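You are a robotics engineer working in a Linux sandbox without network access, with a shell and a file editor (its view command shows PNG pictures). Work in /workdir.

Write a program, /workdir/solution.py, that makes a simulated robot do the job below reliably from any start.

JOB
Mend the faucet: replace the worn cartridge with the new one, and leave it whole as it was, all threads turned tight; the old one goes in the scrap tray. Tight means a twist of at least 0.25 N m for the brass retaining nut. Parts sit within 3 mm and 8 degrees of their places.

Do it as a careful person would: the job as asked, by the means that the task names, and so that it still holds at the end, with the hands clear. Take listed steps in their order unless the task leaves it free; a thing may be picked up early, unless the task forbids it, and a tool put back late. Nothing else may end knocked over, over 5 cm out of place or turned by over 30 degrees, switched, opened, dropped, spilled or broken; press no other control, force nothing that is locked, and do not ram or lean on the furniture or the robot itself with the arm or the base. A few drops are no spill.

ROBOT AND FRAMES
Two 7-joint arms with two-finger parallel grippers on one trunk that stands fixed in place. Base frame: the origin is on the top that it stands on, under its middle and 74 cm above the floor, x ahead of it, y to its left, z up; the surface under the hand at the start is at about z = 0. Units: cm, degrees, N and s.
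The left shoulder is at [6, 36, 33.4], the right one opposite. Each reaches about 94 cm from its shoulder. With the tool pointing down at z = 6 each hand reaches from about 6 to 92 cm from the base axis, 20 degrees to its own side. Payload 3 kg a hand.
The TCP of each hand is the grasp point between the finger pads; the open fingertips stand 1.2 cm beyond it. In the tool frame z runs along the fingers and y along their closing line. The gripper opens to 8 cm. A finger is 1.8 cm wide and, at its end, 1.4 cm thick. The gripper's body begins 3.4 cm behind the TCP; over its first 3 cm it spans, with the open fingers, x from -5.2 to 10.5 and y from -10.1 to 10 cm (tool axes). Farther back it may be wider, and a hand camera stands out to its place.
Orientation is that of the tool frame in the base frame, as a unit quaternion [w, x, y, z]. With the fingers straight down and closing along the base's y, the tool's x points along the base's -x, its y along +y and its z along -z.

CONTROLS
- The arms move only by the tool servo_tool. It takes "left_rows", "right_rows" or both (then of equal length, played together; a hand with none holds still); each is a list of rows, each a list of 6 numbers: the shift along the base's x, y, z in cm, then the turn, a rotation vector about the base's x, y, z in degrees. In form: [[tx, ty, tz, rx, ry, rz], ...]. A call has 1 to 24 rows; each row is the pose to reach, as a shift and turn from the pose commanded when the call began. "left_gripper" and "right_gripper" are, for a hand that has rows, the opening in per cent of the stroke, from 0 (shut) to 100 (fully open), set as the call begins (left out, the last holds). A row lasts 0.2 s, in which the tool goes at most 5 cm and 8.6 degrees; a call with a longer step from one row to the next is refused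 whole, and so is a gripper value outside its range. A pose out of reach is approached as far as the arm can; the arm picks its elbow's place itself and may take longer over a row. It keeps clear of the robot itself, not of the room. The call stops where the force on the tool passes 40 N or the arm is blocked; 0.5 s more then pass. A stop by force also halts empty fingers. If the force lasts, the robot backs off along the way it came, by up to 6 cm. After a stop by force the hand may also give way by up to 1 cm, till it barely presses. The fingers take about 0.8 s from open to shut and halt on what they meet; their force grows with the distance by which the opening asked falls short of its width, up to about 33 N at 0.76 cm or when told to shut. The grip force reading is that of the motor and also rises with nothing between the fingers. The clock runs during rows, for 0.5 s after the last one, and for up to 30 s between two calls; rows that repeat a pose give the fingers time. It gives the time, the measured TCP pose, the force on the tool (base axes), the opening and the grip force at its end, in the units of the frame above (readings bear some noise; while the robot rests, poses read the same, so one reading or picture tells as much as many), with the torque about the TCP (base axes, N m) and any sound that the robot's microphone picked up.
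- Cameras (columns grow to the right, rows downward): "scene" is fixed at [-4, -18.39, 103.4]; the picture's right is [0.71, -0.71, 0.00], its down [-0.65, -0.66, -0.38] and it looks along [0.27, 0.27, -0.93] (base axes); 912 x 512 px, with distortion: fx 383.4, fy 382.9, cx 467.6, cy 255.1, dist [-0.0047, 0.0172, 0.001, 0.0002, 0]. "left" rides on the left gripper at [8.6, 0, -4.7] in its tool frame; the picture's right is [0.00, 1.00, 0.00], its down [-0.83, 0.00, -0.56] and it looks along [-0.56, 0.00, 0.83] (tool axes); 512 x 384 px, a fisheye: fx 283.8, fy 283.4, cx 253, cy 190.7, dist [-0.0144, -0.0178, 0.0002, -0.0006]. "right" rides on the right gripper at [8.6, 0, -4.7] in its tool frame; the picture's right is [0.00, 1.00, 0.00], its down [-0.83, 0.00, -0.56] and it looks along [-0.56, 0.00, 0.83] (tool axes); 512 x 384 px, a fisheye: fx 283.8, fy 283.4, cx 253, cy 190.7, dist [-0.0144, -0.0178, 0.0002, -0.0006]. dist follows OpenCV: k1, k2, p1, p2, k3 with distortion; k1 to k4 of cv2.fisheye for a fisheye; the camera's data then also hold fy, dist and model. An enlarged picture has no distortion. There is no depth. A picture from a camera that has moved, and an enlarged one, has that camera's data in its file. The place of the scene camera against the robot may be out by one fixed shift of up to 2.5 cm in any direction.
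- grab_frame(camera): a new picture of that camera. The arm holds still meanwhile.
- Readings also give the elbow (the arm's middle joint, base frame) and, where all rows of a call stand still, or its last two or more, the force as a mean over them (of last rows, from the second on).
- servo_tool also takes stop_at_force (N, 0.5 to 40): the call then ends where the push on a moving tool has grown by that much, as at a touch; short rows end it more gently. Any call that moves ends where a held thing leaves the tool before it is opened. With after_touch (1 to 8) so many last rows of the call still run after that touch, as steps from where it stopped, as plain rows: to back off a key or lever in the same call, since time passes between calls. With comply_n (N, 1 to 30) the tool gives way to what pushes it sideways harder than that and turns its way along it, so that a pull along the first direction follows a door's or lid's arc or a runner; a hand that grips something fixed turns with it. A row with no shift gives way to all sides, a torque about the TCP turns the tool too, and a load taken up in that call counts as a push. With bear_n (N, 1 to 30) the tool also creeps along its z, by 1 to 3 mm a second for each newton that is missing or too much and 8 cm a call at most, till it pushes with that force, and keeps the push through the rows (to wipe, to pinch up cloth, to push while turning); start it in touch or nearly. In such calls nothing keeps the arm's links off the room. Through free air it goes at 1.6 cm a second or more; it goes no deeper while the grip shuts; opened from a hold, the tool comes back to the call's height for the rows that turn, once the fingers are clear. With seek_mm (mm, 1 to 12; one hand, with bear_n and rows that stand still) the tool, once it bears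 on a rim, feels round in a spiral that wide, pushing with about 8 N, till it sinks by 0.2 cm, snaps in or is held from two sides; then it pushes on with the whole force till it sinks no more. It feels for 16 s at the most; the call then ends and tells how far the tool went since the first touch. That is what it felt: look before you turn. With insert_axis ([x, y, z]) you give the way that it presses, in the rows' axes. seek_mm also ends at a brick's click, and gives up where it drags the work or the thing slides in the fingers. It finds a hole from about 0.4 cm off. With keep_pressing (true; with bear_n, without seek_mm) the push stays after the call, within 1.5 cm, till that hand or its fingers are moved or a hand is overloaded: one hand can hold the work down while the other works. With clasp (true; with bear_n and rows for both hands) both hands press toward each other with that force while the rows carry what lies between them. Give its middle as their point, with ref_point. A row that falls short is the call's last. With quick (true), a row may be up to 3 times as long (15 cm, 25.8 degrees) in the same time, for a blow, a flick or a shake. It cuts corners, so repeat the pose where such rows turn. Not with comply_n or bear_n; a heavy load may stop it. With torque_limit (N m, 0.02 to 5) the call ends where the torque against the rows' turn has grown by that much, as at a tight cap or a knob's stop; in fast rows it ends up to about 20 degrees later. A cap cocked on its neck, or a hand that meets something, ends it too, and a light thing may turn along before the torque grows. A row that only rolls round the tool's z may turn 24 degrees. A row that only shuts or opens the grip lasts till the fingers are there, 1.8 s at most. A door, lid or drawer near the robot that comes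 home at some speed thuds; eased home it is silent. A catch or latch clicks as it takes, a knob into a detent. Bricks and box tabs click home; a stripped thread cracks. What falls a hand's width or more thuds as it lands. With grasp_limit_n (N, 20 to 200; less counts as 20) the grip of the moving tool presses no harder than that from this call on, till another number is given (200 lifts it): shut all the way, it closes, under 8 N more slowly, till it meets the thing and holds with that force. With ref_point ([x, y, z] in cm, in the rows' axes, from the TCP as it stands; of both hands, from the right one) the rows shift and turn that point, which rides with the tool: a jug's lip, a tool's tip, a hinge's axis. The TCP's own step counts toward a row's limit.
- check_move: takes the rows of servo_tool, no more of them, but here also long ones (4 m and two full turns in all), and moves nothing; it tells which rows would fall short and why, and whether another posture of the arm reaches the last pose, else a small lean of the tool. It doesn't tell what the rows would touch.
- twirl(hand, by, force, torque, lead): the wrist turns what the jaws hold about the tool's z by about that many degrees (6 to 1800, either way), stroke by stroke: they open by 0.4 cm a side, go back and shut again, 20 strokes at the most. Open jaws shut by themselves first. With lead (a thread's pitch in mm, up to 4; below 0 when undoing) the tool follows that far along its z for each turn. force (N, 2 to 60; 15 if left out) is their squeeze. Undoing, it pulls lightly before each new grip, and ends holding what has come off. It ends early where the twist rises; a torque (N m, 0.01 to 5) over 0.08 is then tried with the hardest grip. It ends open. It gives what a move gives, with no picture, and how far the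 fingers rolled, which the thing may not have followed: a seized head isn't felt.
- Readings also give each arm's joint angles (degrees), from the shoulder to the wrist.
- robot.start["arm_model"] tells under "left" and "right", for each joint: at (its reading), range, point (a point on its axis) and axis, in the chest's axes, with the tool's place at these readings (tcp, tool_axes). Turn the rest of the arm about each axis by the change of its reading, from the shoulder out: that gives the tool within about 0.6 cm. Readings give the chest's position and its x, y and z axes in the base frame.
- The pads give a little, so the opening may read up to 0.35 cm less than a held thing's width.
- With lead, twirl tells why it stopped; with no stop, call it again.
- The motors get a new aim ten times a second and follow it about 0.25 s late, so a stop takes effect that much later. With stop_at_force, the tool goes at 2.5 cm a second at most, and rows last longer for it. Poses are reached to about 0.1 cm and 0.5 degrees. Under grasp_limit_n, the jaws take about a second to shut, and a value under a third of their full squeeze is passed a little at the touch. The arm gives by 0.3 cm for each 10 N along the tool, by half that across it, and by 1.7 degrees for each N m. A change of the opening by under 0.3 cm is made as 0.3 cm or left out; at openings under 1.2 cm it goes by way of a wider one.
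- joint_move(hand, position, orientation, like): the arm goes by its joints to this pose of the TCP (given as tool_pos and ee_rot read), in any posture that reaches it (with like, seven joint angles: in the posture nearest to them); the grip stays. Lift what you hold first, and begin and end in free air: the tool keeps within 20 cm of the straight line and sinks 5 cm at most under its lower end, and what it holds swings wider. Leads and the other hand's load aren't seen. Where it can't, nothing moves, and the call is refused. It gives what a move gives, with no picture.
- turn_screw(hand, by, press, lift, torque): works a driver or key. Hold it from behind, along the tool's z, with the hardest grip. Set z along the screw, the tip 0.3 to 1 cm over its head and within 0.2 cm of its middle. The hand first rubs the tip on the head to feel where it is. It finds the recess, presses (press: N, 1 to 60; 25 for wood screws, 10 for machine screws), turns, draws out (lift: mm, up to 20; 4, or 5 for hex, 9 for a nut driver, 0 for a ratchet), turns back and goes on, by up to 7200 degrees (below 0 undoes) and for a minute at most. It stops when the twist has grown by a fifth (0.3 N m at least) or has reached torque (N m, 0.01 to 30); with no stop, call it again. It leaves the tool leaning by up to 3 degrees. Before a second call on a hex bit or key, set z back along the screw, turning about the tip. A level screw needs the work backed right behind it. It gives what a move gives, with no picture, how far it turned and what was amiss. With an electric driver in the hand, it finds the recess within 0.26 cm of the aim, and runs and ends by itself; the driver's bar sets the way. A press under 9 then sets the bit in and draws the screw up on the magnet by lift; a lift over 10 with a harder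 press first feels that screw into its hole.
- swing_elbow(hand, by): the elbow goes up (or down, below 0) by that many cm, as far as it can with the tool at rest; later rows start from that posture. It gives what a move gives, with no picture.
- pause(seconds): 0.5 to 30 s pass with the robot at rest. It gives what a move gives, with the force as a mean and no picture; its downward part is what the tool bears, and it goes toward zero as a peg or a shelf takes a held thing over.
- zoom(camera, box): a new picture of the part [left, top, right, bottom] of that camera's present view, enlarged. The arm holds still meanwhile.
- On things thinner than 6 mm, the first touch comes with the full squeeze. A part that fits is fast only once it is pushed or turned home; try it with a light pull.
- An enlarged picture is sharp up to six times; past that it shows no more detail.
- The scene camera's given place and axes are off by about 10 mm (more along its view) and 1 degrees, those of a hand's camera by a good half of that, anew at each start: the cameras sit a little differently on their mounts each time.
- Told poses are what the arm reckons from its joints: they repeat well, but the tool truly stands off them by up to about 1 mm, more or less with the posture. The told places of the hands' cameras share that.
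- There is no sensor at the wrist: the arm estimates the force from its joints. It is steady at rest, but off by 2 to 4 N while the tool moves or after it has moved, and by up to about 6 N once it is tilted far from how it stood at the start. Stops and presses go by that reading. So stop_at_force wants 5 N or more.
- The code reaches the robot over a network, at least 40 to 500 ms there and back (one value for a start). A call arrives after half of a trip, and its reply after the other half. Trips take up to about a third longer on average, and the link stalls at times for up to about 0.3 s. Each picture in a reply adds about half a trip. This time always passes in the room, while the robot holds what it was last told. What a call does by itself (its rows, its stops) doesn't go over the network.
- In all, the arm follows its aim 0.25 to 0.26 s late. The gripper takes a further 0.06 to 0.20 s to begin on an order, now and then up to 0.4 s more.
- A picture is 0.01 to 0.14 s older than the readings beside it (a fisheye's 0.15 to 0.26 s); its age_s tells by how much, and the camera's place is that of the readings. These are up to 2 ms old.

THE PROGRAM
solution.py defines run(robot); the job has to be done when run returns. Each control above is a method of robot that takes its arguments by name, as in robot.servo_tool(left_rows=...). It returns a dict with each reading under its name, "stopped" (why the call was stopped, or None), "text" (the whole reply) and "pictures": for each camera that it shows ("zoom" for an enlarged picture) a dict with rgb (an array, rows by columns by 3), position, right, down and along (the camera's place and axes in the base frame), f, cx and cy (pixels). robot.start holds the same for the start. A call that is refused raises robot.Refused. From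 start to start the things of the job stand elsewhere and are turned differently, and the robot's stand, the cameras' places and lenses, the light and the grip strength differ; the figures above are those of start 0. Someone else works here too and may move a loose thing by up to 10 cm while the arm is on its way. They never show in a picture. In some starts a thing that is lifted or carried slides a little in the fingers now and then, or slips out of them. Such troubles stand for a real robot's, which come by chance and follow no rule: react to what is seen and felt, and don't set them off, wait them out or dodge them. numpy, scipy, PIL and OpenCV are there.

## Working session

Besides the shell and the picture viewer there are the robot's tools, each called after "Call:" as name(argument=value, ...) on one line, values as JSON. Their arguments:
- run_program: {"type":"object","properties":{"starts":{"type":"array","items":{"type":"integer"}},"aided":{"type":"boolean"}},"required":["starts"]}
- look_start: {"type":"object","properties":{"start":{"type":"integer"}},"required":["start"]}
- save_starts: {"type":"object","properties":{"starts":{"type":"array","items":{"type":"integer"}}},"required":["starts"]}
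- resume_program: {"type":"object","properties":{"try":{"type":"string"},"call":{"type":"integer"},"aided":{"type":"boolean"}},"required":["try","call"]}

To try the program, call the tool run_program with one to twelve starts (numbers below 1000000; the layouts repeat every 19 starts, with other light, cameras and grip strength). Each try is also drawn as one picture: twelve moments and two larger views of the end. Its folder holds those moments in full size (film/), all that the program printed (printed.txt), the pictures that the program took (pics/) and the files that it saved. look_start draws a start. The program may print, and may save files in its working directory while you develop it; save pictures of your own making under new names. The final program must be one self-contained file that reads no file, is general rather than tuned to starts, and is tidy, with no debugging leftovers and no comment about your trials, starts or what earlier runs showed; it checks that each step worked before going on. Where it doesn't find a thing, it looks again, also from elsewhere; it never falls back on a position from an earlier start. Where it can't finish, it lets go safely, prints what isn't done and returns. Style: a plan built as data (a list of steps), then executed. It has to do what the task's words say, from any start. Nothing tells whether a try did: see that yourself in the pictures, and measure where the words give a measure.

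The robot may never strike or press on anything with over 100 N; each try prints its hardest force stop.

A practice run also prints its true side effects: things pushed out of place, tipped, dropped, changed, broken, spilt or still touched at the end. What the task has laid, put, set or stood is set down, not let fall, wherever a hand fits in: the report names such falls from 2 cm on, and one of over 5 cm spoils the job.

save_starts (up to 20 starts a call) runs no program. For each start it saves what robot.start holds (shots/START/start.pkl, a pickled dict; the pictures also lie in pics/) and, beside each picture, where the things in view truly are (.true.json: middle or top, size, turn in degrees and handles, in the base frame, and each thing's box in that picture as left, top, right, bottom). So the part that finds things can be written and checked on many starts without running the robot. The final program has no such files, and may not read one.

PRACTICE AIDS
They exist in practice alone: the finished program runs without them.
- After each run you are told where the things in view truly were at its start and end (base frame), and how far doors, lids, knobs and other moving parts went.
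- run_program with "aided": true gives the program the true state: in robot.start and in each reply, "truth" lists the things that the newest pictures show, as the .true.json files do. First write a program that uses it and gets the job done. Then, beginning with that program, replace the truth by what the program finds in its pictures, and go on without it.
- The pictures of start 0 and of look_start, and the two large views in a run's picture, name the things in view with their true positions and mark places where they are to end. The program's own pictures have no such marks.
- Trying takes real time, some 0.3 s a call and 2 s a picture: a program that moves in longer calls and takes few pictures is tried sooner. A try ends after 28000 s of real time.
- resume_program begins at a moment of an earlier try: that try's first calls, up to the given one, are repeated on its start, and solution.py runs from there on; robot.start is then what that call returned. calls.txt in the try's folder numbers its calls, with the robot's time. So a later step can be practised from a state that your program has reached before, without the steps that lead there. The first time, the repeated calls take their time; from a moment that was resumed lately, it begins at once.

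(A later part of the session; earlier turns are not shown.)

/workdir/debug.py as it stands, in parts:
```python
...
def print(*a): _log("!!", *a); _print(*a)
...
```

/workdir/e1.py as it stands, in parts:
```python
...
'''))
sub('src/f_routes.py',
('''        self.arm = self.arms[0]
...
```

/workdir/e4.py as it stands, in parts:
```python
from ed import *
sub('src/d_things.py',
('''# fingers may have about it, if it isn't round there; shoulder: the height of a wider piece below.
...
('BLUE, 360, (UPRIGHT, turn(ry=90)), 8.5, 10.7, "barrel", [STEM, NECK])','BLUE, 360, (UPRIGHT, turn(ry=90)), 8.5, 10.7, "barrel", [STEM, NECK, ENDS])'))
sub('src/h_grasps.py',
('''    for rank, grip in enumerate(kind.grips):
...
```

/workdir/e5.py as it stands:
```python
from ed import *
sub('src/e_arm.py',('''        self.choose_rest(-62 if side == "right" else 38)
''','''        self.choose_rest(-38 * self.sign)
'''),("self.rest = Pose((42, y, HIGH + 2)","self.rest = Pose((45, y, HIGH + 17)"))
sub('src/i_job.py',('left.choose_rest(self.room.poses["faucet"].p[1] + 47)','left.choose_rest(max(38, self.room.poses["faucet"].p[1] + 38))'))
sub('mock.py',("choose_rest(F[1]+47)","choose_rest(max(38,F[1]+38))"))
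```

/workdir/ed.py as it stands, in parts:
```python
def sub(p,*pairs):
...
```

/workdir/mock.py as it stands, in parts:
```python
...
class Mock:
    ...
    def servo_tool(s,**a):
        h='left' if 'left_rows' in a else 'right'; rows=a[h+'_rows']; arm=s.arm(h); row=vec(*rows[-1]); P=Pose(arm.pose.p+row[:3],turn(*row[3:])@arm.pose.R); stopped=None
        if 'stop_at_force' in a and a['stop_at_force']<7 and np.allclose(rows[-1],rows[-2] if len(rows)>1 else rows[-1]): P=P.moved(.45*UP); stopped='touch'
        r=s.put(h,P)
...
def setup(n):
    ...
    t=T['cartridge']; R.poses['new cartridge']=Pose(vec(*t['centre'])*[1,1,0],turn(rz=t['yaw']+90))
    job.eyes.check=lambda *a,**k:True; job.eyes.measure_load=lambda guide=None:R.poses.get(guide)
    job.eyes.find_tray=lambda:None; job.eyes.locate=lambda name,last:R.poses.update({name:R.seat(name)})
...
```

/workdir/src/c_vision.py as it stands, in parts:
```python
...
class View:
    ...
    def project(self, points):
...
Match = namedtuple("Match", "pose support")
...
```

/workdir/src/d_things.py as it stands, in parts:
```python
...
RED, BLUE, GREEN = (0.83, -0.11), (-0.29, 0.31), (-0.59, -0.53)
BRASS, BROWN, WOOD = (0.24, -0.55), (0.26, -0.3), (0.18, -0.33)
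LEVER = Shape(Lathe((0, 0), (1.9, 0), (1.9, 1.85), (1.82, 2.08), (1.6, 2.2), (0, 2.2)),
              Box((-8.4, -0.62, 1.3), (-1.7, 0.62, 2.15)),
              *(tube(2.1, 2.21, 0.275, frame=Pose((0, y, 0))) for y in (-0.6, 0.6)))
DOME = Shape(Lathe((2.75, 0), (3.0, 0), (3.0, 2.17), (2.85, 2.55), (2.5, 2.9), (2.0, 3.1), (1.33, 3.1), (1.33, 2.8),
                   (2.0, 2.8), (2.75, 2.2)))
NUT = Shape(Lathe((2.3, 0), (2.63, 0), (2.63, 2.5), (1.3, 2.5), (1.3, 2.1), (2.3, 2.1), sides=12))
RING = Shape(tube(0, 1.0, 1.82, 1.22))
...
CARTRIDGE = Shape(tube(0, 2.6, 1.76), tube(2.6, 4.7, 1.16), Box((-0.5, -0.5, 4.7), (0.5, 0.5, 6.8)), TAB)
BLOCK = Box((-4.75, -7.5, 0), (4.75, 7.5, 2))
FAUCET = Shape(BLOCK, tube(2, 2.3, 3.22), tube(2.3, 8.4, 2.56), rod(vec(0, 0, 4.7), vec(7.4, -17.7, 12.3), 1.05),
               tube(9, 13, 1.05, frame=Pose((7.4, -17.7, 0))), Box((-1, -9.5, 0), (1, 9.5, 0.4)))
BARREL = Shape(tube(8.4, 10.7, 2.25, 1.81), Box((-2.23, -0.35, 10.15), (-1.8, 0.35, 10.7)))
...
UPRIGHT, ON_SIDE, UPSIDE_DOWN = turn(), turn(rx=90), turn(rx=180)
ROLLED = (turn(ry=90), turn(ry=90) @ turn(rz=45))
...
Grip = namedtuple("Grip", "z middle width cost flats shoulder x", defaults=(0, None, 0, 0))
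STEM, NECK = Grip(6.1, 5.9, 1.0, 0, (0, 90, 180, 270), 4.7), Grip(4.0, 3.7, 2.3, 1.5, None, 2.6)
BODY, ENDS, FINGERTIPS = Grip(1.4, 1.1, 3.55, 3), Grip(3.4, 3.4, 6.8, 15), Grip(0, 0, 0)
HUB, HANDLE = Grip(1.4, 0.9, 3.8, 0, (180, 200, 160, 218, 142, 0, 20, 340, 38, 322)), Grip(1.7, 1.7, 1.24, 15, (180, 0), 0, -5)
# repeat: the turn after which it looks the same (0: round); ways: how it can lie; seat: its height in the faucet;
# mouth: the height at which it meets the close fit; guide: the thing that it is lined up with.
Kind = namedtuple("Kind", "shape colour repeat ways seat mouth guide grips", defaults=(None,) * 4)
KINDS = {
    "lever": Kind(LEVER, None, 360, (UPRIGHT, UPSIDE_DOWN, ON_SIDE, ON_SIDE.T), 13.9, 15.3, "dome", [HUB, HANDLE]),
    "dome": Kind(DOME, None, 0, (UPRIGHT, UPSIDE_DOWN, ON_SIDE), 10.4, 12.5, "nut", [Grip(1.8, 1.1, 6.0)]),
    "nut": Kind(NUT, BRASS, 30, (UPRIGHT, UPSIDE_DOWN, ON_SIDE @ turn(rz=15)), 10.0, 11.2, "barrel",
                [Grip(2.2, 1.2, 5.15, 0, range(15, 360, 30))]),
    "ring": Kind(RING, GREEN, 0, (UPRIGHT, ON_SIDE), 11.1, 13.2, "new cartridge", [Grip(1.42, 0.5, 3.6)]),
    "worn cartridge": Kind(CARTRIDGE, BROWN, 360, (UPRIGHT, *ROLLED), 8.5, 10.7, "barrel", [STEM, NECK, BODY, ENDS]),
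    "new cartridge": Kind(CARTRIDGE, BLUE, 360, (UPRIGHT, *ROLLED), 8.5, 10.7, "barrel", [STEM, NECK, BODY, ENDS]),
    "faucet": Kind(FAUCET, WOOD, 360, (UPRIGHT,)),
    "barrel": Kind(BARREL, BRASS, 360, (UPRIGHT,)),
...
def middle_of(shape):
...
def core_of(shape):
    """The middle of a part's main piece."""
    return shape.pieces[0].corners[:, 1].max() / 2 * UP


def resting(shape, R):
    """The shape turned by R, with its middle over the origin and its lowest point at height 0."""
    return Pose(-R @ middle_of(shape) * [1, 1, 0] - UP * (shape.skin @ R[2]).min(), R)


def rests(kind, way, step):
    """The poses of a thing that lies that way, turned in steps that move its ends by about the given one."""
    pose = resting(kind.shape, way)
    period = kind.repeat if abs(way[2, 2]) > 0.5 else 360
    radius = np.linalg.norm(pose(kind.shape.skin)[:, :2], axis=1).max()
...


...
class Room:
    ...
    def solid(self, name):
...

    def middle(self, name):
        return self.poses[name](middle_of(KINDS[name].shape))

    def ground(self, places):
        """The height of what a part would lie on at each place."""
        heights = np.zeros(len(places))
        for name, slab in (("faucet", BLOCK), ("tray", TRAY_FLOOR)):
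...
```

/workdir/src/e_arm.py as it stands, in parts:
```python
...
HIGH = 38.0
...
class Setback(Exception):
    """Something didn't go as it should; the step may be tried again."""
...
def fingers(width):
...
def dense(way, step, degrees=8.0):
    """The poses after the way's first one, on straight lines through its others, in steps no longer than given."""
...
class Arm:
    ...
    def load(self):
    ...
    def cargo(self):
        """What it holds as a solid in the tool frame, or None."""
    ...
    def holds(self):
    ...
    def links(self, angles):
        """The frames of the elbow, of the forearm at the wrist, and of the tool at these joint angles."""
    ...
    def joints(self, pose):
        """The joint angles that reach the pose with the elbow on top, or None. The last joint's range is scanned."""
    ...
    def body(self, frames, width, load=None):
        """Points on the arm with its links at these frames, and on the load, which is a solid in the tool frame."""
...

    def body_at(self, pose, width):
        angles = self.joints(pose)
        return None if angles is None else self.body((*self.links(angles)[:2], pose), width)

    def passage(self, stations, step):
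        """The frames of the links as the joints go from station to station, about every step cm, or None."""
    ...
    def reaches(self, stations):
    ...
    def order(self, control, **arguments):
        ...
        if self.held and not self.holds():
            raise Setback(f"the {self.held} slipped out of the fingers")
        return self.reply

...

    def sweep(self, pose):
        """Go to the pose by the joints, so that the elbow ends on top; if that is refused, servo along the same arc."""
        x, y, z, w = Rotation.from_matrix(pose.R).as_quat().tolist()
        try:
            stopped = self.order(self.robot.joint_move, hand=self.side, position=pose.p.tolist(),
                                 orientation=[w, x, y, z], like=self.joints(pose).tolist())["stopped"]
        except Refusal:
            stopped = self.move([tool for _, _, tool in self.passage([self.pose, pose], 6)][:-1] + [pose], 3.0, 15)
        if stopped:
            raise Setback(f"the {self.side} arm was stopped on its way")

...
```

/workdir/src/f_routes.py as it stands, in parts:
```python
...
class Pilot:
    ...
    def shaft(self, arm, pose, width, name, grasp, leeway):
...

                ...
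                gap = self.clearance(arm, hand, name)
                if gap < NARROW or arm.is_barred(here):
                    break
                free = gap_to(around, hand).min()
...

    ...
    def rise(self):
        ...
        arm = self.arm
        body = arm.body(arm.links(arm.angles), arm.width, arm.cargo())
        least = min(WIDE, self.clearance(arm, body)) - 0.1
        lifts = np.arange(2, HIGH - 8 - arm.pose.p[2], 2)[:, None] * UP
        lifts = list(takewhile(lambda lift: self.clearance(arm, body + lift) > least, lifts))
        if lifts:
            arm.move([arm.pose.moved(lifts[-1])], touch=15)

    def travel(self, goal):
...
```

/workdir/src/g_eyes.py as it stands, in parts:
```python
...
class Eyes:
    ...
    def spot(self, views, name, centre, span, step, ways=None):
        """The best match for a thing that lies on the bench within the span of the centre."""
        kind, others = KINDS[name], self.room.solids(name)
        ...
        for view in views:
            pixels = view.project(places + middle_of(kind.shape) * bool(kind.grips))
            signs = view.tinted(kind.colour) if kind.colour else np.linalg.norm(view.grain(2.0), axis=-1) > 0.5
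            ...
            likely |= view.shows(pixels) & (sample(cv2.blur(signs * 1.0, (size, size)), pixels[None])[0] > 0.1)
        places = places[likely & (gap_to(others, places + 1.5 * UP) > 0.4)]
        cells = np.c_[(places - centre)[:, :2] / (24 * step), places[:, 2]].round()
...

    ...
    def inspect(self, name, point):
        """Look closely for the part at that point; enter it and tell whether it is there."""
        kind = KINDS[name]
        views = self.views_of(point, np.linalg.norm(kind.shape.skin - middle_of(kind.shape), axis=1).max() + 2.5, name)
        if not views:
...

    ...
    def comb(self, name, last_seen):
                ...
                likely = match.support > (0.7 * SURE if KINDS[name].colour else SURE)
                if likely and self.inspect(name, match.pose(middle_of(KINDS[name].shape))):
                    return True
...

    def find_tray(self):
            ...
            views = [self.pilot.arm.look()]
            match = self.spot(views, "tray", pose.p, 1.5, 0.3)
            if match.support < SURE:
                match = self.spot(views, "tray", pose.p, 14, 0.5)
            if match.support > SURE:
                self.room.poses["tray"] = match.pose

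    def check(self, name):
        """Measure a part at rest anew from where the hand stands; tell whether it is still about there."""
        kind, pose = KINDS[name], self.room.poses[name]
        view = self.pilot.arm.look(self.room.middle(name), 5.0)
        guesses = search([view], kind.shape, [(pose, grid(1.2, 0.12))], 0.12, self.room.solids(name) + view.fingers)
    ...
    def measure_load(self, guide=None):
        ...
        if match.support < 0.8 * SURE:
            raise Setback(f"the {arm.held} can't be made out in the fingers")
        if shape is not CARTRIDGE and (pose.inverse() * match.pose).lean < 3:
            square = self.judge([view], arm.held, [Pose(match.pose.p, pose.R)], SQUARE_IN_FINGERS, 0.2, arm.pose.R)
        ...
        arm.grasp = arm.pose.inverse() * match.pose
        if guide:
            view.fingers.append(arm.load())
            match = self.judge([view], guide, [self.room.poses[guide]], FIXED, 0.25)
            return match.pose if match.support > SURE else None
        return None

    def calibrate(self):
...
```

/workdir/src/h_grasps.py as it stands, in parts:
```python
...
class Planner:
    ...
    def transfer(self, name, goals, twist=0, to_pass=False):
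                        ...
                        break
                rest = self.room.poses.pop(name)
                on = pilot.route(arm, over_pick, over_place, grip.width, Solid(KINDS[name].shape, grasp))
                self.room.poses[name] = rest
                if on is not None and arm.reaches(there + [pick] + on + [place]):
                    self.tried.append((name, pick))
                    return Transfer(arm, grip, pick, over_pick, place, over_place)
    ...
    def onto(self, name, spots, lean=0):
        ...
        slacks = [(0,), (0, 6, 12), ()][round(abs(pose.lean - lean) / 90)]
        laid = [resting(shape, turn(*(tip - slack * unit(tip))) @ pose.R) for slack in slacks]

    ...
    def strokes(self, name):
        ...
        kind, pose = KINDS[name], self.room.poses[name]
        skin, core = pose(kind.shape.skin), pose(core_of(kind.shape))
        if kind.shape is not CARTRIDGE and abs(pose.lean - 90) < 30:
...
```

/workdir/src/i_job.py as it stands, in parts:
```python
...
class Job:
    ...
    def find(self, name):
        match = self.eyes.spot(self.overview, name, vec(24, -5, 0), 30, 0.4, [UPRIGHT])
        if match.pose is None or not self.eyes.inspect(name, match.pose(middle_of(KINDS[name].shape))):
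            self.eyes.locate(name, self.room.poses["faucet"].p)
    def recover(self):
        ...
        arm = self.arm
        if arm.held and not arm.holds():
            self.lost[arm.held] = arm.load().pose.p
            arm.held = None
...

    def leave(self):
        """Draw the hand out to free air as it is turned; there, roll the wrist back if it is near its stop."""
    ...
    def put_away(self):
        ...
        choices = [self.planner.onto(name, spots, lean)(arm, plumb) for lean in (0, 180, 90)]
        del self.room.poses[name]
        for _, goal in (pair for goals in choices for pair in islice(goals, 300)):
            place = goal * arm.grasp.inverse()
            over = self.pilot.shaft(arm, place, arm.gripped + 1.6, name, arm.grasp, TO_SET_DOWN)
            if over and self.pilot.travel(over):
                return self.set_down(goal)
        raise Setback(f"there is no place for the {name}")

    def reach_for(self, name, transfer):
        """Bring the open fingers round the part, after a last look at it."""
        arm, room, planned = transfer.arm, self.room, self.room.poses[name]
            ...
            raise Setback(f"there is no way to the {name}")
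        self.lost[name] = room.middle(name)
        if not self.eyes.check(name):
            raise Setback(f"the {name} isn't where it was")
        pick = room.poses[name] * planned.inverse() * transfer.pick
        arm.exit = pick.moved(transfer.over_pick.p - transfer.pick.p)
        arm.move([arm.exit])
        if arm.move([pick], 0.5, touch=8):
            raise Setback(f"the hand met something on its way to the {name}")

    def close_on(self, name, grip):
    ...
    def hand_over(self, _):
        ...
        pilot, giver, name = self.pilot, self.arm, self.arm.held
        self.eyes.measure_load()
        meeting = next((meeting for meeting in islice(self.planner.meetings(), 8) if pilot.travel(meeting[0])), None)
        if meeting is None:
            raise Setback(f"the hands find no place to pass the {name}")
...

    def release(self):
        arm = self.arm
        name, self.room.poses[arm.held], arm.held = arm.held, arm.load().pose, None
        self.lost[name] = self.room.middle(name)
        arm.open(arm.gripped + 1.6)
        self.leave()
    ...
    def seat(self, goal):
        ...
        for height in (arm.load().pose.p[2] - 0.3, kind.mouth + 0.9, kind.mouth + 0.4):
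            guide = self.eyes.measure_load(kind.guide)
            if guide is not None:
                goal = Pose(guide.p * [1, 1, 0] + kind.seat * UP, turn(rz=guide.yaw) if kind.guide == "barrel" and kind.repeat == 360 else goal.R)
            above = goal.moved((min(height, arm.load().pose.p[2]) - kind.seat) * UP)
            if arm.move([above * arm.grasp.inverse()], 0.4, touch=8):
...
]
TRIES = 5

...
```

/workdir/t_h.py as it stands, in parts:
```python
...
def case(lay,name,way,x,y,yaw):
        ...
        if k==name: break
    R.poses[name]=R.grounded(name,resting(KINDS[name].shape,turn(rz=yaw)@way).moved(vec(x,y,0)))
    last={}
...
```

View /workdir/v/a.png

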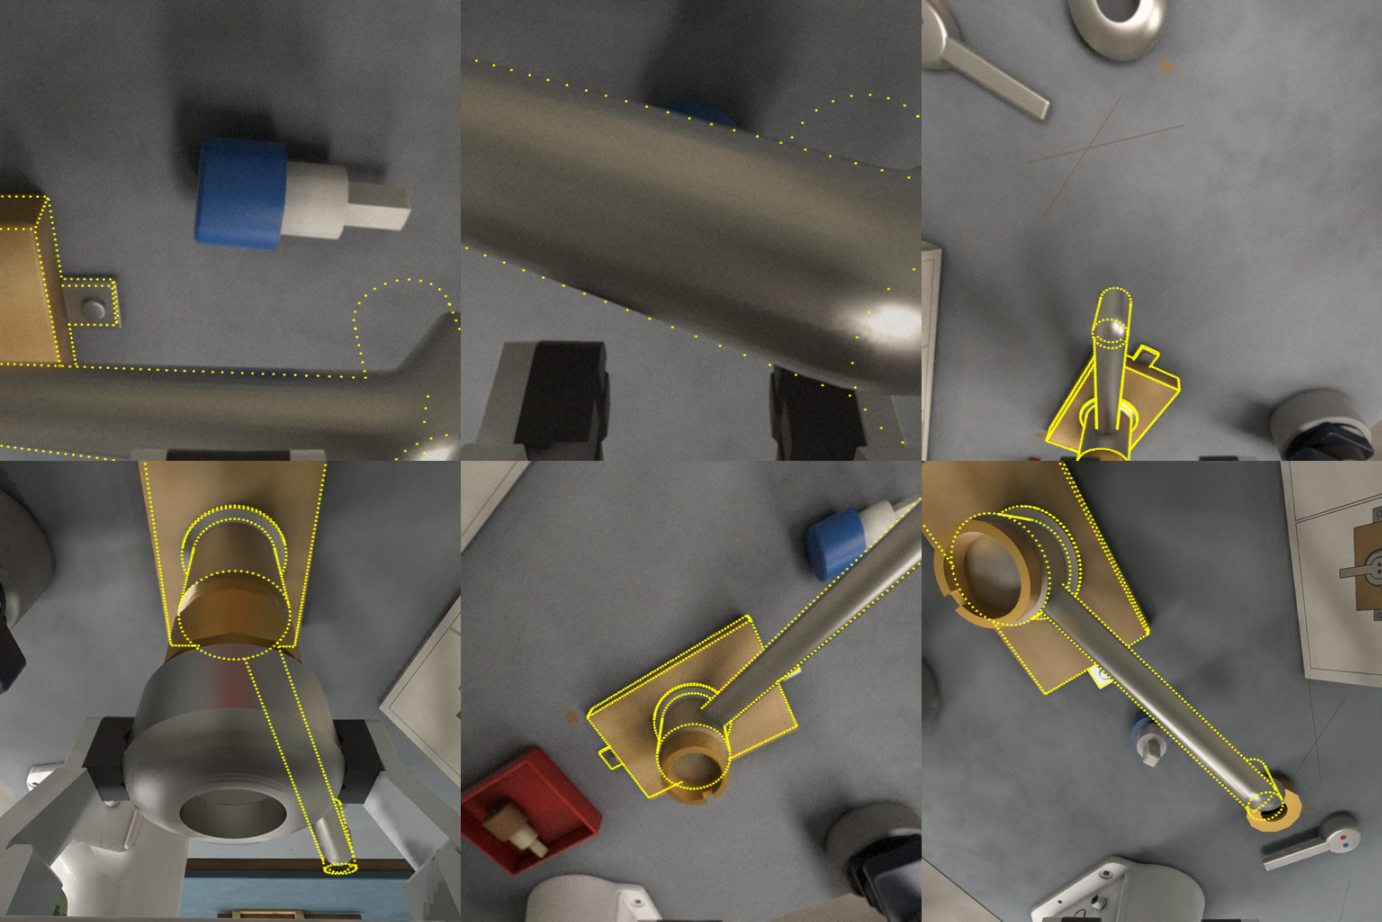

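```bash
cd /workdir; cat > t_c.py <<'E'
from dev import *
import os
rows=[]
for run in sorted(glob.glob('runs/03[4-9]_*')+glob.glob('runs/04*')):
    b=os.path.basename(run)
    for f in sorted(glob.glob(run+'/j*.pkl')):
        d=pickle.load(open(f,'rb'))
        if tuple(d['doubt']) in (LEVEL,LYING) and len(d['views'])==1 and len(d['guesses'])>1 and d['pose'] is not None:
            name=d['name']; sh=KINDS[name].shape; g=Pose(*d['guesses'][0]); m=Pose(*d['pose'])
            t=d['truth']; err=np.linalg.norm(m((sh.low+sh.high)/2)-t['centre']) if t and 'centre' in t else -1
            rows.append((b,int(f[-7:-4]),name,d['support'],np.linalg.norm(m.p-g.p),err,m.p[2]>8))
for name,on in product(KINDS,(0,1)):
    a=np.array([r[3:6] for r in rows if r[2]==name and r[6]==on and r[5]<.4])
    if len(a): print(name,on,len(a),'sup',np.percentile(a[:,0],[0,5,25,50]).round(2),'shift',np.percentile(a[:,1],[50,95]).round(2))
for r in rows:
    if r[5]>=.4: print('%s j%d %s sup %.2f shift %.2f err %.2f on %d'%r)
E
python3 t_c.py
```

```text
lever 0 52 sup [0.55 0.58 0.68 0.73] shift [0.06 0.26]
lever 1 41 sup [0.58 0.64 0.69 0.81] shift [0.08 0.23]
dome 0 77 sup [0.53 0.64 0.71 0.77] shift [0.07 0.15]
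dome 1 56 sup [0.46 0.55 0.73 0.78] shift [0.08 0.24]
nut 0 49 sup [0.87 0.88 0.92 0.93] shift [0.07 0.14]
nut 1 74 sup [0.83 0.85 0.91 0.92] shift [0.09 0.19]
ring 0 54 sup [0.86 0.87 0.88 0.89] shift [0.07 0.17]
ring 1 52 sup [0.41 0.72 0.88 0.93] shift [0.09 0.21]
worn cartridge 0 27 sup [0.7  0.72 0.8  0.83] shift [0.17 0.27]
worn cartridge 1 31 sup [0.8  0.82 0.85 0.86] shift [0.13 0.16]
new cartridge 0 42 sup [0.53 0.58 0.68 0.73] shift [0.07 0.41]
new cartridge 1 25 sup [0.78 0.79 0.84 0.87] shift [0.15 0.3 ]
034_start35 j68 dome sup 0.18 shift 0.12 err 5.45 on 0
037_start45 j35 ring sup 0.40 shift 1.12 err 1.12 on 1
037_start47 j30 ring sup 0.55 shift 0.04 err 1.67 on 1
037_start47 j32 ring sup 0.55 shift 0.08 err 1.61 on 1
037_start52 j163 dome sup 0.18 shift 1.67 err 8.46 on 0
040_start58 j123 nut sup 0.58 shift 0.22 err 0.49 on 1
040_start58 j124 nut sup 0.54 shift 0.54 err 0.54 on 1
```

```bash
cd /workdir; cp -r src src_v3; python3 - <<'E'
from ed import *
sub('src/d_things.py',('''FAUCET = Shape(BLOCK, tube(2, 2.3, 3.22), tube(2.3, 8.4, 2.56), rod(vec(0, 0, 4.7), vec(7.4, -17.7, 12.3), 1.05),
               tube(9, 13, 1.05, frame=Pose((7.4, -17.7, 0))), Box((-1, -9.5, 0), (1, 9.5, 0.4)))''',
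'''FAUCET = Shape(BLOCK, Box((-1, -9.5, 0), (1, 9.5, 0.4)), tube(2, 2.3, 3.22), tube(2.3, 8.4, 2.56),
               rod(vec(0, 0, 4.7), vec(7.5, -17.9, 12.3), 1.05), rod(vec(7.4, -17.7, 12.6), vec(8, -19.1, 9.6), 1.05))'''),
('''# mouth: the height at which it meets the close fit; guide: the thing that it is lined up with.
Kind = namedtuple("Kind", "shape colour repeat ways seat mouth guide grips", defaults=(None,) * 4)
KINDS = {
    "lever": Kind(LEVER, None, 360, (UPRIGHT, UPSIDE_DOWN, ON_SIDE, ON_SIDE.T), 13.9, 15.3, "dome", [HUB, HANDLE]),
    "dome": Kind(DOME, None, 0, (UPRIGHT, UPSIDE_DOWN, ON_SIDE), 10.4, 12.5, "nut", [Grip(1.8, 1.1, 6.0)]),
    "nut": Kind(NUT, BRASS, 30, (UPRIGHT, UPSIDE_DOWN, ON_SIDE @ turn(rz=15)), 10.0, 11.2, "barrel",
                [Grip(2.2, 1.2, 5.15, 0, range(15, 360, 30))]),
    "ring": Kind(RING, GREEN, 0, (UPRIGHT, ON_SIDE), 11.1, 13.2, "new cartridge", [Grip(1.42, 0.5, 3.6)]),
    "worn cartridge": Kind(CARTRIDGE, BROWN, 360, (UPRIGHT, *ROLLED), 8.5, 10.7, "barrel", [STEM, NECK, BODY, ENDS]),
    "new cartridge": Kind(CARTRIDGE, BLUE, 360, (UPRIGHT, *ROLLED), 8.5, 10.7, "barrel", [STEM, NECK, BODY, ENDS]),
''','''# mouth: the height at which it meets the close fit; guide: the thing that it is lined up with; plain: the share of its
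# edges that one close look has to bear out.
Kind = namedtuple("Kind", "shape colour repeat ways seat mouth guide plain grips", defaults=(None,) * 5)
NEW_CARTRIDGE = Kind(CARTRIDGE, BLUE, 360, (UPRIGHT, *ROLLED), 8.5, 10.7, "barrel", 0.5, [STEM, NECK, BODY, ENDS])
KINDS = {
    "lever": Kind(LEVER, None, 360, (UPRIGHT, UPSIDE_DOWN, ON_SIDE, ON_SIDE.T), 13.9, 15.3, "dome", 0.5, [HUB, HANDLE]),
    "dome": Kind(DOME, None, 0, (UPRIGHT, UPSIDE_DOWN, ON_SIDE), 10.4, 12.5, "nut", 0.52, [Grip(1.8, 1.1, 6.0)]),
    "nut": Kind(NUT, BRASS, 30, (UPRIGHT, UPSIDE_DOWN, ON_SIDE @ turn(rz=15)), 10.0, 11.2, "barrel", 0.68,
                [Grip(2.2, 1.2, 5.15, 0, range(15, 360, 30))]),
    "ring": Kind(RING, GREEN, 0, (UPRIGHT, ON_SIDE), 11.1, 13.2, "new cartridge", 0.65, [Grip(1.42, 0.5, 3.6)]),
    "new cartridge": NEW_CARTRIDGE,
    "worn cartridge": NEW_CARTRIDGE._replace(colour=BROWN),
'''),
('''def resting(shape, R):
    """The shape turned by R, with its middle over the origin and its lowest point at height 0."""
    return Pose(-R @ middle_of(shape) * [1, 1, 0] - UP * (shape.skin @ R[2]).min(), R)
''','''def resting(shape, R, point):
    """The shape turned by R, with that point of it over the origin and its lowest one at height 0."""
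    return Pose(-R @ point * [1, 1, 0] - UP * (shape.skin @ R[2]).min(), R)
'''),
('''    """The poses of a thing that lies that way, turned in steps that move its ends by about the given one."""
    pose = resting(kind.shape, way)
''','''    """The poses of a thing that lies that way, turned about its core in steps that suit the given one."""
    pose = resting(kind.shape, way, core_of(kind.shape))
'''),
('''    """The middle of a part's main piece."""
    return shape.pieces[0].corners[:, 1].max() / 2 * UP
''','''    """The middle of a thing's main piece, or the foot of its axis if that piece isn't round."""
    main = shape.pieces[0]
    return main.corners[:, 1].max() / 2 * UP if isinstance(main, Lathe) else np.zeros(3)
'''),
('''    def middle(self, name):
        return self.poses[name](middle_of(KINDS[name].shape))
''','''    def middle(self, name):
        return self.poses[name](middle_of(KINDS[name].shape))

    def core(self, name):
        return self.poses[name](core_of(KINDS[name].shape))
'''))
sub('src/h_grasps.py',('''laid = [resting(shape, turn(*(tip - slack * unit(tip))) @ pose.R) for slack in slacks]''','''laid = [resting(shape, turn(*(tip - slack * unit(tip))) @ pose.R, middle_of(shape)) for slack in slacks]'''),
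('''                rest = self.room.poses.pop(name)
                on = pilot.route(arm, over_pick, over_place, grip.width, Solid(KINDS[name].shape, grasp))
                self.room.poses[name] = rest
                if on is not None and arm.reaches(there + [pick] + on + [place]):
''','''                del self.room.poses[name]
                on = pilot.route(arm, over_pick, over_place, grip.width, Solid(KINDS[name].shape, grasp))
                self.room.poses[name] = place * grasp
                away = on and pilot.route(arm, over_place, arm.rest, width)
                self.room.poses[name] = pose
                if away and arm.reaches(there + [pick] + on + [place]):
'''),
('''        skin, core = pose(kind.shape.skin), pose(core_of(kind.shape))''','''        skin, core = pose(kind.shape.skin), self.room.core(name)'''))
sub('src/e_arm.py',('''    def body_at(self, pose, width):
        angles = self.joints(pose)
        return None if angles is None else self.body((*self.links(angles)[:2], pose), width)
''','''    def body_at(self, pose, width, load=None):
        angles = self.joints(pose)
        return None if angles is None else self.body((*self.links(angles)[:2], pose), width, load)

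    def goes_smoothly(self, a, b):
        """Whether the joints reach both of two near poses in the same posture."""
        ends = self.joints(a), self.joints(b)
        return all(end is not None for end in ends) and abs(ends[0] - ends[1]).max() < 25
'''),
('''            raise Setback(f"the {self.held} slipped out of the fingers")''','''            raise Setback(f"the {self.held} slipped")'''),
('''    def sweep(self, pose):
        """Go to the pose by the joints, so that the elbow ends on top; if that is refused, servo along the same arc."""
        x, y, z, w = Rotation.from_matrix(pose.R).as_quat().tolist()
        try:
            stopped = self.order(self.robot.joint_move, hand=self.side, position=pose.p.tolist(),
                                 orientation=[w, x, y, z], like=self.joints(pose).tolist())["stopped"]
        except Refusal:
            stopped = self.move([tool for _, _, tool in self.passage([self.pose, pose], 6)][:-1] + [pose], 3.0, 15)
''','''    def sweep(self, pose, keep_posture=False):
        """Go to the pose by the joints, as a rule so that the elbow ends on top; if that is refused, servo there."""
        x, y, z, w = Rotation.from_matrix(pose.R).as_quat().tolist()
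        like = self.angles if keep_posture else self.joints(pose)
        try:
            stopped = self.order(self.robot.joint_move, hand=self.side, position=pose.p.tolist(),
                                 orientation=[w, x, y, z], like=like.tolist())["stopped"]
        except Refusal:
            arc = [] if keep_posture else [tool for _, _, tool in self.passage([self.pose, pose], 6)][:-1]
            stopped = self.move([*arc, pose], 3.0, 15)
'''))
sub('src/f_routes.py',('''                if gap < NARROW or arm.is_barred(here):
                    break''','''                if gap < NARROW or arm.is_barred(here) or not arm.goes_smoothly(here, here.moved(2 * out)):
                    break'''),
('''        body = arm.body(arm.links(arm.angles), arm.width, arm.cargo())
        least = min(WIDE, self.clearance(arm, body)) - 0.1
        lifts = np.arange(2, HIGH - 8 - arm.pose.p[2], 2)[:, None] * UP
        lifts = list(takewhile(lambda lift: self.clearance(arm, body + lift) > least, lifts))
        if lifts:
            arm.move([arm.pose.moved(lifts[-1])], touch=15)
''','''        poses = [arm.pose.moved(lift * UP) for lift in np.arange(0, HIGH - 8 - arm.pose.p[2], 2)]
        gaps = [self.clearance(arm, arm.body_at(pose, arm.width, arm.cargo())) for pose in poses]
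        free = list(takewhile(lambda gap: gap > np.clip(gaps[0] - 0.1, 0.1, WIDE), gaps[1:]))
        if free:
            arm.sweep(poses[len(free)], keep_posture=True)
'''))
sub('src/g_eyes.py',('''        """The best match for a thing that lies on the bench within the span of the centre."""''','''        """The best match for a thing that lies on the bench with its core within the span of the centre."""'''),
('''            pixels = view.project(places + middle_of(kind.shape) * bool(kind.grips))''','''            pixels = view.project(places + core_of(kind.shape))'''),
('''        places = places[likely & (gap_to(others, places + 1.5 * UP) > 0.4)]''','''        places = places[likely & ((gap_to(others, places + 1.5 * UP) > 0.4) | (not kind.grips))]'''),
('''        """Look closely for the part at that point; enter it and tell whether it is there."""
        kind = KINDS[name]
        views = self.views_of(point, np.linalg.norm(kind.shape.skin - middle_of(kind.shape), axis=1).max() + 2.5, name)''','''        """Look closely for the part with its core at that point; enter it and tell whether it is there."""
        kind = KINDS[name]
        views = self.views_of(point, np.linalg.norm(kind.shape.skin - core_of(kind.shape), axis=1).max() + 2, name)'''),
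('''self.inspect(name, match.pose(middle_of(KINDS[name].shape))):''','''self.inspect(name, match.pose(core_of(KINDS[name].shape))):'''),
('''            match = self.spot(views, "tray", pose.p, 1.5, 0.3)
''','''            match = self.judge(views, "tray", [pose], STANDING, 0.6)
'''),
('''        if match.support > SURE:
            self.room.poses[name] = match.pose
        return match.support > SURE

    def measure_load(self, guide=None):
        """Measure how the held part sits in the fingers, and the guide below it, if one is named."""
''','''        if match.support > kind.plain:
            self.room.poses[name] = match.pose
        return match.support > kind.plain

    def would_see(self, name, tool):
        """Whether the spout leaves the hand's camera a free view of the part from that tool pose."""
        shape, pose = self.room.solid(name)
        eyes = (tool * self.pilot.arm.lens).p + grid(0.5, 0.5)
        return all(in_sight(pose(shape.pieces[0].skin(1.0)), eye, [self.room.solid("faucet")]).mean() > 0.8 for eye in eyes)

    def measure_load(self):
        """Measure how the held part sits in the fingers; give the view, or None if it doesn't show the part."""
'''),
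('''            raise Setback(f"the {arm.held} can't be made out in the fingers")
''','''            return None
'''),
('''        if guide:
            view.fingers.append(arm.load())
            match = self.judge([view], guide, [self.room.poses[guide]], FIXED, 0.25)
            return match.pose if match.support > SURE else None
        return None
''','''        view.fingers.append(arm.load())
        return view
'''))
sub('src/i_job.py',('''self.eyes.inspect(name, match.pose(middle_of(KINDS[name].shape))):''','''self.eyes.inspect(name, match.pose(core_of(KINDS[name].shape))):'''),
('''        if arm.held and not arm.holds():
            self.lost''','''        if arm.held and not arm.holds() and not self.caught():
            self.lost'''),
('''    def leave(self):''','''    def caught(self):
        """Whether the fingers have shut on a thinner piece of a cartridge that slid in them."""
        arm, name = self.arm, self.arm.held
        if KINDS[name].shape is CARTRIDGE:
            arm.held = None
            arm.open(0)
            arm.held = name
            for grip in (STEM, NECK):
                if abs(arm.width - grip.width) < 0.45:
                    arm.gripped = arm.width
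                    arm.grasp *= Pose((arm.grasp.inverse().p[2] - grip.z) * UP)
                    self.eyes.measure_load()
        return arm.holds()

    def leave(self):'''),
('''        for _, goal in (pair for goals in choices for pair in islice(goals, 300)):
            place = goal * arm.grasp.inverse()
            over = self.pilot.shaft(arm, place, arm.gripped + 1.6, name, arm.grasp, TO_SET_DOWN)
            if over and self.pilot.travel(over):
                return self.set_down(goal)
''','''        for goals in choices:
            ends = ((goal, self.pilot.shaft(arm, goal * arm.grasp.inverse(), arm.gripped + 1.6, name, arm.grasp, TO_SET_DOWN))
                    for _, goal in islice(goals, 0, 300, 3))
            for goal, over in islice((pair for pair in ends if pair[1]), 20):
                if self.pilot.travel(over):
                    return self.set_down(goal)
'''),
('''        """Bring the open fingers round the part, after a last look at it."""''','''        """Bring the open fingers round the part, with a last look at it as soon as it is in sight."""'''),
('''        self.lost[name] = room.middle(name)
        if not self.eyes.check(name):
            raise Setback(f"the {name} isn't where it was")
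        pick = room.poses[name] * planned.inverse() * transfer.pick
        arm.exit = pick.moved(transfer.over_pick.p - transfer.pick.p)
        arm.move([arm.exit])
        if arm.move([pick], 0.5, touch=8):
            raise Setback(f"the hand met something on its way to the {name}")
''','''        self.lost[name], arm.exit = room.core(name), transfer.over_pick
        way = [transfer.over_pick, *dense([transfer.over_pick, transfer.pick], 1.0)]
        lookout = next((pose for pose in way if self.eyes.would_see(name, pose)), way[-1])
        met = lookout is not way[0] and arm.move([lookout], 0.5, touch=8)
        if met or not self.eyes.check(name):
            raise Setback(f"the {name} isn't where it was")
        pick = room.poses[name] * planned.inverse() * transfer.pick
        arm.exit = pick.moved(transfer.over_pick.p - transfer.pick.p)
        arm.move([pick.moved(lookout.p - transfer.pick.p)])
        if arm.move([pick], 0.5, touch=8):
            raise Setback(f"the hand met something on its way to the {name}")
'''),
('''        self.eyes.measure_load()
        self.room.poses[name] = giver.load().pose
''','''        self.measure_load()
        self.room.poses[name] = giver.load().pose
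'''),
('''        self.eyes.measure_load()
        meeting =''','''        self.measure_load()
        meeting ='''),
('''    def release(self):''','''    def measure_load(self):
        view = self.eyes.measure_load()
        if not view:
            raise Setback(f"the {self.arm.held} can't be made out in the fingers")
        return view

    def release(self):'''),
('''        self.lost[name] = self.room.middle(name)
        arm.open(arm.gripped + 1.6)''','''        self.lost[name] = self.room.core(name)
        arm.open(arm.gripped + 1.6)'''),
('''            self.lost[name] = self.room.middle(name)
        if not moved''','''            self.lost[name] = self.room.core(name)
        if not moved'''),
('''        place = goal * arm.grasp.inverse()
        place = place.moved(max(0, 0.05 - place(fingers(round(arm.width, 1)).skin)[:, 2].min()) * UP)
        arm.exit = arm.pose
        met = arm.move([place.moved(0.8 * UP)], 0.5, touch=8) or arm.move([place.moved(-0.6 * UP)], 0.12, touch=6)
        if not met or abs(arm.pose.p[2] - place.p[2]) > 0.45:
            raise Setback(f"the {name} doesn't come to stand where it should")
''','''        place, floor = goal * arm.grasp.inverse(), goal(KINDS[name].shape.skin)[:, 2].min()

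        def height(tool):
            lowest = np.r_[tool(fingers(round(arm.width, 1)).skin), (tool * arm.grasp)(KINDS[name].shape.skin)]
            return lowest[:, 2].min() - floor

        place, arm.exit = place.moved(-height(place) * UP), arm.pose
        met = arm.move([place.moved(0.8 * UP)], 0.5, touch=8) or arm.move([place.moved(-2 * UP)], 0.12, touch=6)
        if not met or abs(height(arm.pose)) > 0.45 and self.eyes.measure_load() and height(arm.pose) > 0.45:
            raise Setback(f"the {name} doesn't come to stand where it should")
'''),
('''            guide = self.eyes.measure_load(kind.guide)
            if guide is not None:
                goal = Pose(guide.p * [1, 1, 0] + kind.seat * UP, turn(rz=guide.yaw) if kind.guide == "barrel" and kind.repeat == 360 else goal.R)
''','''            guide, support = self.eyes.judge([self.measure_load()], kind.guide, [self.room.poses[kind.guide]], FIXED, 0.25)
            if support > SURE:
                R = turn(rz=guide.yaw) if kind.shape is CARTRIDGE else goal.R
                goal = Pose(guide.p * [1, 1, 0] + kind.seat * UP, R)
'''),
('TRIES = 5','TRIES = 8'))
sub('mock.py',('''job.eyes.measure_load=lambda guide=None:R.poses.get(guide)''','''job.eyes.measure_load=lambda:True; job.eyes.judge=lambda v,n,g,*a:Match(g[0],1)'''),
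('''P=P.moved(.45*UP); stopped''','''P=P.moved((1.85 if arm.held and not s.job.room.poses['faucet'].local(P.p)[2]>9 else .45)*UP); stopped'''))
sub('t_h.py',("resting(KINDS[name].shape,turn(rz=yaw)@way)","resting(KINDS[name].shape,turn(rz=yaw)@way,middle_of(KINDS[name].shape))"))
E
grep -n "resting(" *.py | cut -c1-120; timeout 580 sh allmock.sh
```

```text
solution.py:516:def resting(shape, R):
solution.py:523:    pose = resting(kind.shape, way)
solution.py:1366:        laid = [resting(shape, turn(*(tip - slack * unit(tip))) @ pose.R) for slack in slacks]
t_h.py:20:    R.poses[name]=R.grounded(name,resting(KINDS[name].shape,turn(rz=yaw)@way,middle_of(KINDS[name].shape)).mov
t_map.py:20:            pose=R.grounded(name,resting(KINDS[name].shape,way).moved(vec(x,y,0)))
t_s.py:9:    pose=R.grounded('lever',resting(LEVER,turn(rz=rng.uniform(0,360))@way).moved(p)); pts=pose(LEVER.skin)
L 0 | lev L (48,-18)y180 | dom L (45,-28)y150 | nut L (30,-35)y165 | rin L (20,-20)y15 | wor 11s R (22,0)y90>(22,20)y90 | new L (8,-16)y-165/15>(22,0)y180/15 | rin L (22,0)y-60 | nut L (22,0)y-135 | nut L (22,0)y-45 | dom L (22,0)y-75 | lev L (22,0)y180 calls 229
L 1 | lev L (30,-35)y180 | dom L (40,-35)y165 | nut L (25,-28)y120 | rin 6s L (50,30)y-90 | wor 11s R (18,0)y90>(18,20)y90 | new 9s None | new 49s None | rin L (18,0)y150 | nut L (18,0)y-15 | nut L (18,0)y-45 | dom L (18,0)y-75 | lev L (18,0)y180 calls 226
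L 2 | lev L (40,-35)y180 | dom L (10,-18)y-135 | nut L (40,30)y-105 | rin L (20,-22)y15 | wor 10s R (22,-5)y90/15>(22,15)y90/15 | new R (12,-4)y14/15>(22,-5)y90/15 | rin L (22,-5)y135 | nut L (22,-5)y165 | nut L (22,-5)y-45 | dom L (22,-5)y135 | lev L (22,-5)y180 calls 233
L 3 | lev L (30,-35)y180 | dom L (42,-30)y150 | nut L (25,-28)y-150 | rin L (35,20)y-150 | wor 7s R (22,0)y90>(22,20)y90 | new L (19,-14)y-19>(22,0)y0 | rin L (22,0)y-15 | nut L (22,0)y-105 | nut L (22,0)y-45 | dom L (22,0)y-75 | lev L (22,0)y180 calls 234
L 4 | lev L (48,-20)y180 | dom L (30,-35)y150 | nut L (42,-30)y165 | rin L (52,-28)y150 | wor 11s R (22,0)y90>(22,20)y90 | new L (21,-18)y155/15>(22,-0)y-90/15 | rin L (22,0)y0 | nut L (22,0)y-15 | nut L (22,0)y-45 | dom L (22,0)y-135 | lev L (22,0)y180 calls 227
L 5 | lev L (45,-25)y180 | dom L (30,-35)y150 | nut L (40,-32)y165 | rin L (52,-20)y120 | wor 8s R (22,0)y90>(22,20)y90 | new L (14,-18)y-100>(22,0)y-90 | rin L (22,0)y-75 | nut L (22,0)y-75 | nut L (22,0)y-45 | dom L (22,0)y-135 | lev L (22,0)y180 calls 230
L 6 | lev R (38,-22)y180 | dom R (48,-25)y165 | nut R (40,-32)y45 | rin R (50,-35)y75 | wor 9s R (22,10)y180/15>(22,30)y180/15 | new L (13,-17)y4/15>(22,10)y-90/15 | rin R (22,10)y15 | nut R (22,10)y15 | nut R (22,10)y-165 | dom R (22,10)y90 | lev R (22,10)y180 calls 236
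L 7 | lev L (30,-35)y180 | dom L (40,-35)y150 | nut L (25,-28)y-150 | rin L (40,30)y-120 | wor 7s R (22,0)y90>(22,20)y90 | new L (15,-17)y175>(22,0)y180 | rin L (22,0)y-135 | nut L (22,0)y165 | nut L (22,0)y-45 | dom L (22,0)y-75 | lev L (22,0)y180 calls 234
L 8 | lev R (48,-10)y180 | dom R (38,-22)y180 | nut R (48,-20)y45 | rin R (45,-30)y45 | wor 12s R (22,10)y90/15>(24,30)y45/15 | new L (13,-18)y-150/30>(22,10)y180/30 | rin R (22,10)y15 | nut R (22,10)y15 | nut R (22,10)y-165 | dom R (22,10)y120 | lev R (22,10)y180 calls 233
L 9 | lev L (48,-18)y180 | dom L (45,-28)y150 | nut L (30,-35)y165 | rin 5s L (35,-28)y150 | wor 8s R (22,0)y90>(22,20)y90 | new L (15,-16)y-133>(22,0)y-0 | rin L (22,0)y0 | nut L (22,0)y-15 | nut L (22,0)y-45 | dom L (22,0)y-75 | lev L (22,0)y180 calls 232
L 10 | lev L (30,-38)y180 | dom L (40,30)y-165 | nut L (12,-18)y-150 | rin L (50,30)y-105 | wor 9s R (22,0)y90>(22,20)y90 | new 6s Ln (25,-21)y7/15>(22,0)y135/15 | rin L (22,0)y180 | nut L (22,0)y165 | nut L (22,0)y-45 | dom L (22,0)y-0 | lev L (22,0)y180 calls 237
L 11 | lev L (45,-15)y180 | dom L (45,-25)y150 | nut L (30,-35)y165 | rin L (40,-35)y150 | wor 11s R (22,0)y90>(22,20)y90 | new R (12,-3)y38/15>(22,0)y180/15 | rin R (22,0)y30 | nut L (22,0)y-135 | nut L (22,0)y-45 | dom L (22,0)y0 | lev L (22,0)y180 calls 232
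L 12 | lev L (48,-28)y180 | dom L (40,-20)y150 | nut L (40,-35)y165 | rin L (35,0)y165 | wor 10s L (22,-10)y-90/15>(22,10)y-90/15 | new L (13,-12)y-136/15>(22,-10)y-0/15 | rin L (22,-10)y-15 | nut L (22,-10)y-75 | nut L (22,-10)y-45 | dom L (22,-10)y-60 | lev L (22,-10)y180 calls 225
L 13 | lev R (38,-25)y180 | dom R (48,-28)y165 | nut R (40,-35)y45 | rin R (50,-38)y60 | wor 9s R (18,5)y90>(18,24)y135 | new L (11,-11)y-44/15>(18,5)y-90/15 | rin R (18,5)y15 | nut R (18,5)y15 | nut R (18,5)y-165 | dom R (18,5)y75 | lev R (18,5)y180 calls 236
L 14 | lev R (42,-12)y180 | dom R (40,-22)y165 | nut R (50,-18)y45 | rin R (40,-32)y60 | wor 8s R (18,5)y90>(18,24)y135 | new R (28,4)y46>(18,5)y180 | rin R (18,5)y45 | nut R (18,5)y15 | nut R (18,5)y-165 | dom R (18,5)y90 | lev R (18,5)y180 calls 233
L 15 | lev R (48,-15)y180 | dom R (38,-22)y165 | nut R (48,-25)y45 | rin R (40,-32)y60 | wor 10s R (22,10)y90/15>(24,30)y45/15 | new L (26,-7)y-149/15>(22,10)y-90/15 | rin R (22,10)y15 | nut R (22,10)y15 | nut R (22,10)y-165 | dom R (22,10)y120 | lev R (22,10)y180 calls 234
L 16 | lev R (40,-20)y180 | dom R (38,-30)y165 | nut R (50,-20)y45 | rin R (48,-30)y60 | wor 10s R (18,5)y90>(18,24)y135 | new L (12,-23)y-82/15>(18,5)y90/15 | rin R (18,5)y15 | nut R (18,5)y15 | nut R (18,5)y-165 | dom R (18,5)y75 | lev R (18,5)y180 calls 233
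L 17 | lev L (38,28)y-135 | dom L (48,30)y-165 | nut L (38,12)y165 | rin L (38,-35)y180 | wor 7s L (22,-10)y-90/15>(22,10)y-90/15 | new L (34,-5)y-161>(22,-10)y-0 | rin L (22,-10)y-105 | nut L (22,-10)y-45 | nut L (22,-10)y-45 | dom L (22,-10)y-15 | lev L (22,-10)y180 calls 229
L 18 | lev L (30,-30)y180 | dom L (40,-28)y150 | nut R (50,-30)y45 | rin R (40,-38)y60 | wor 8s R (22,5)y90>(22,24)y135 | new L (12,-12)y164/15>(22,5)y180/15 | rin R (22,5)y15 | nut R (22,5)y15 | nut R (22,5)y-165 | dom R (22,5)y90 | lev L (22,5)y180 calls 236
```

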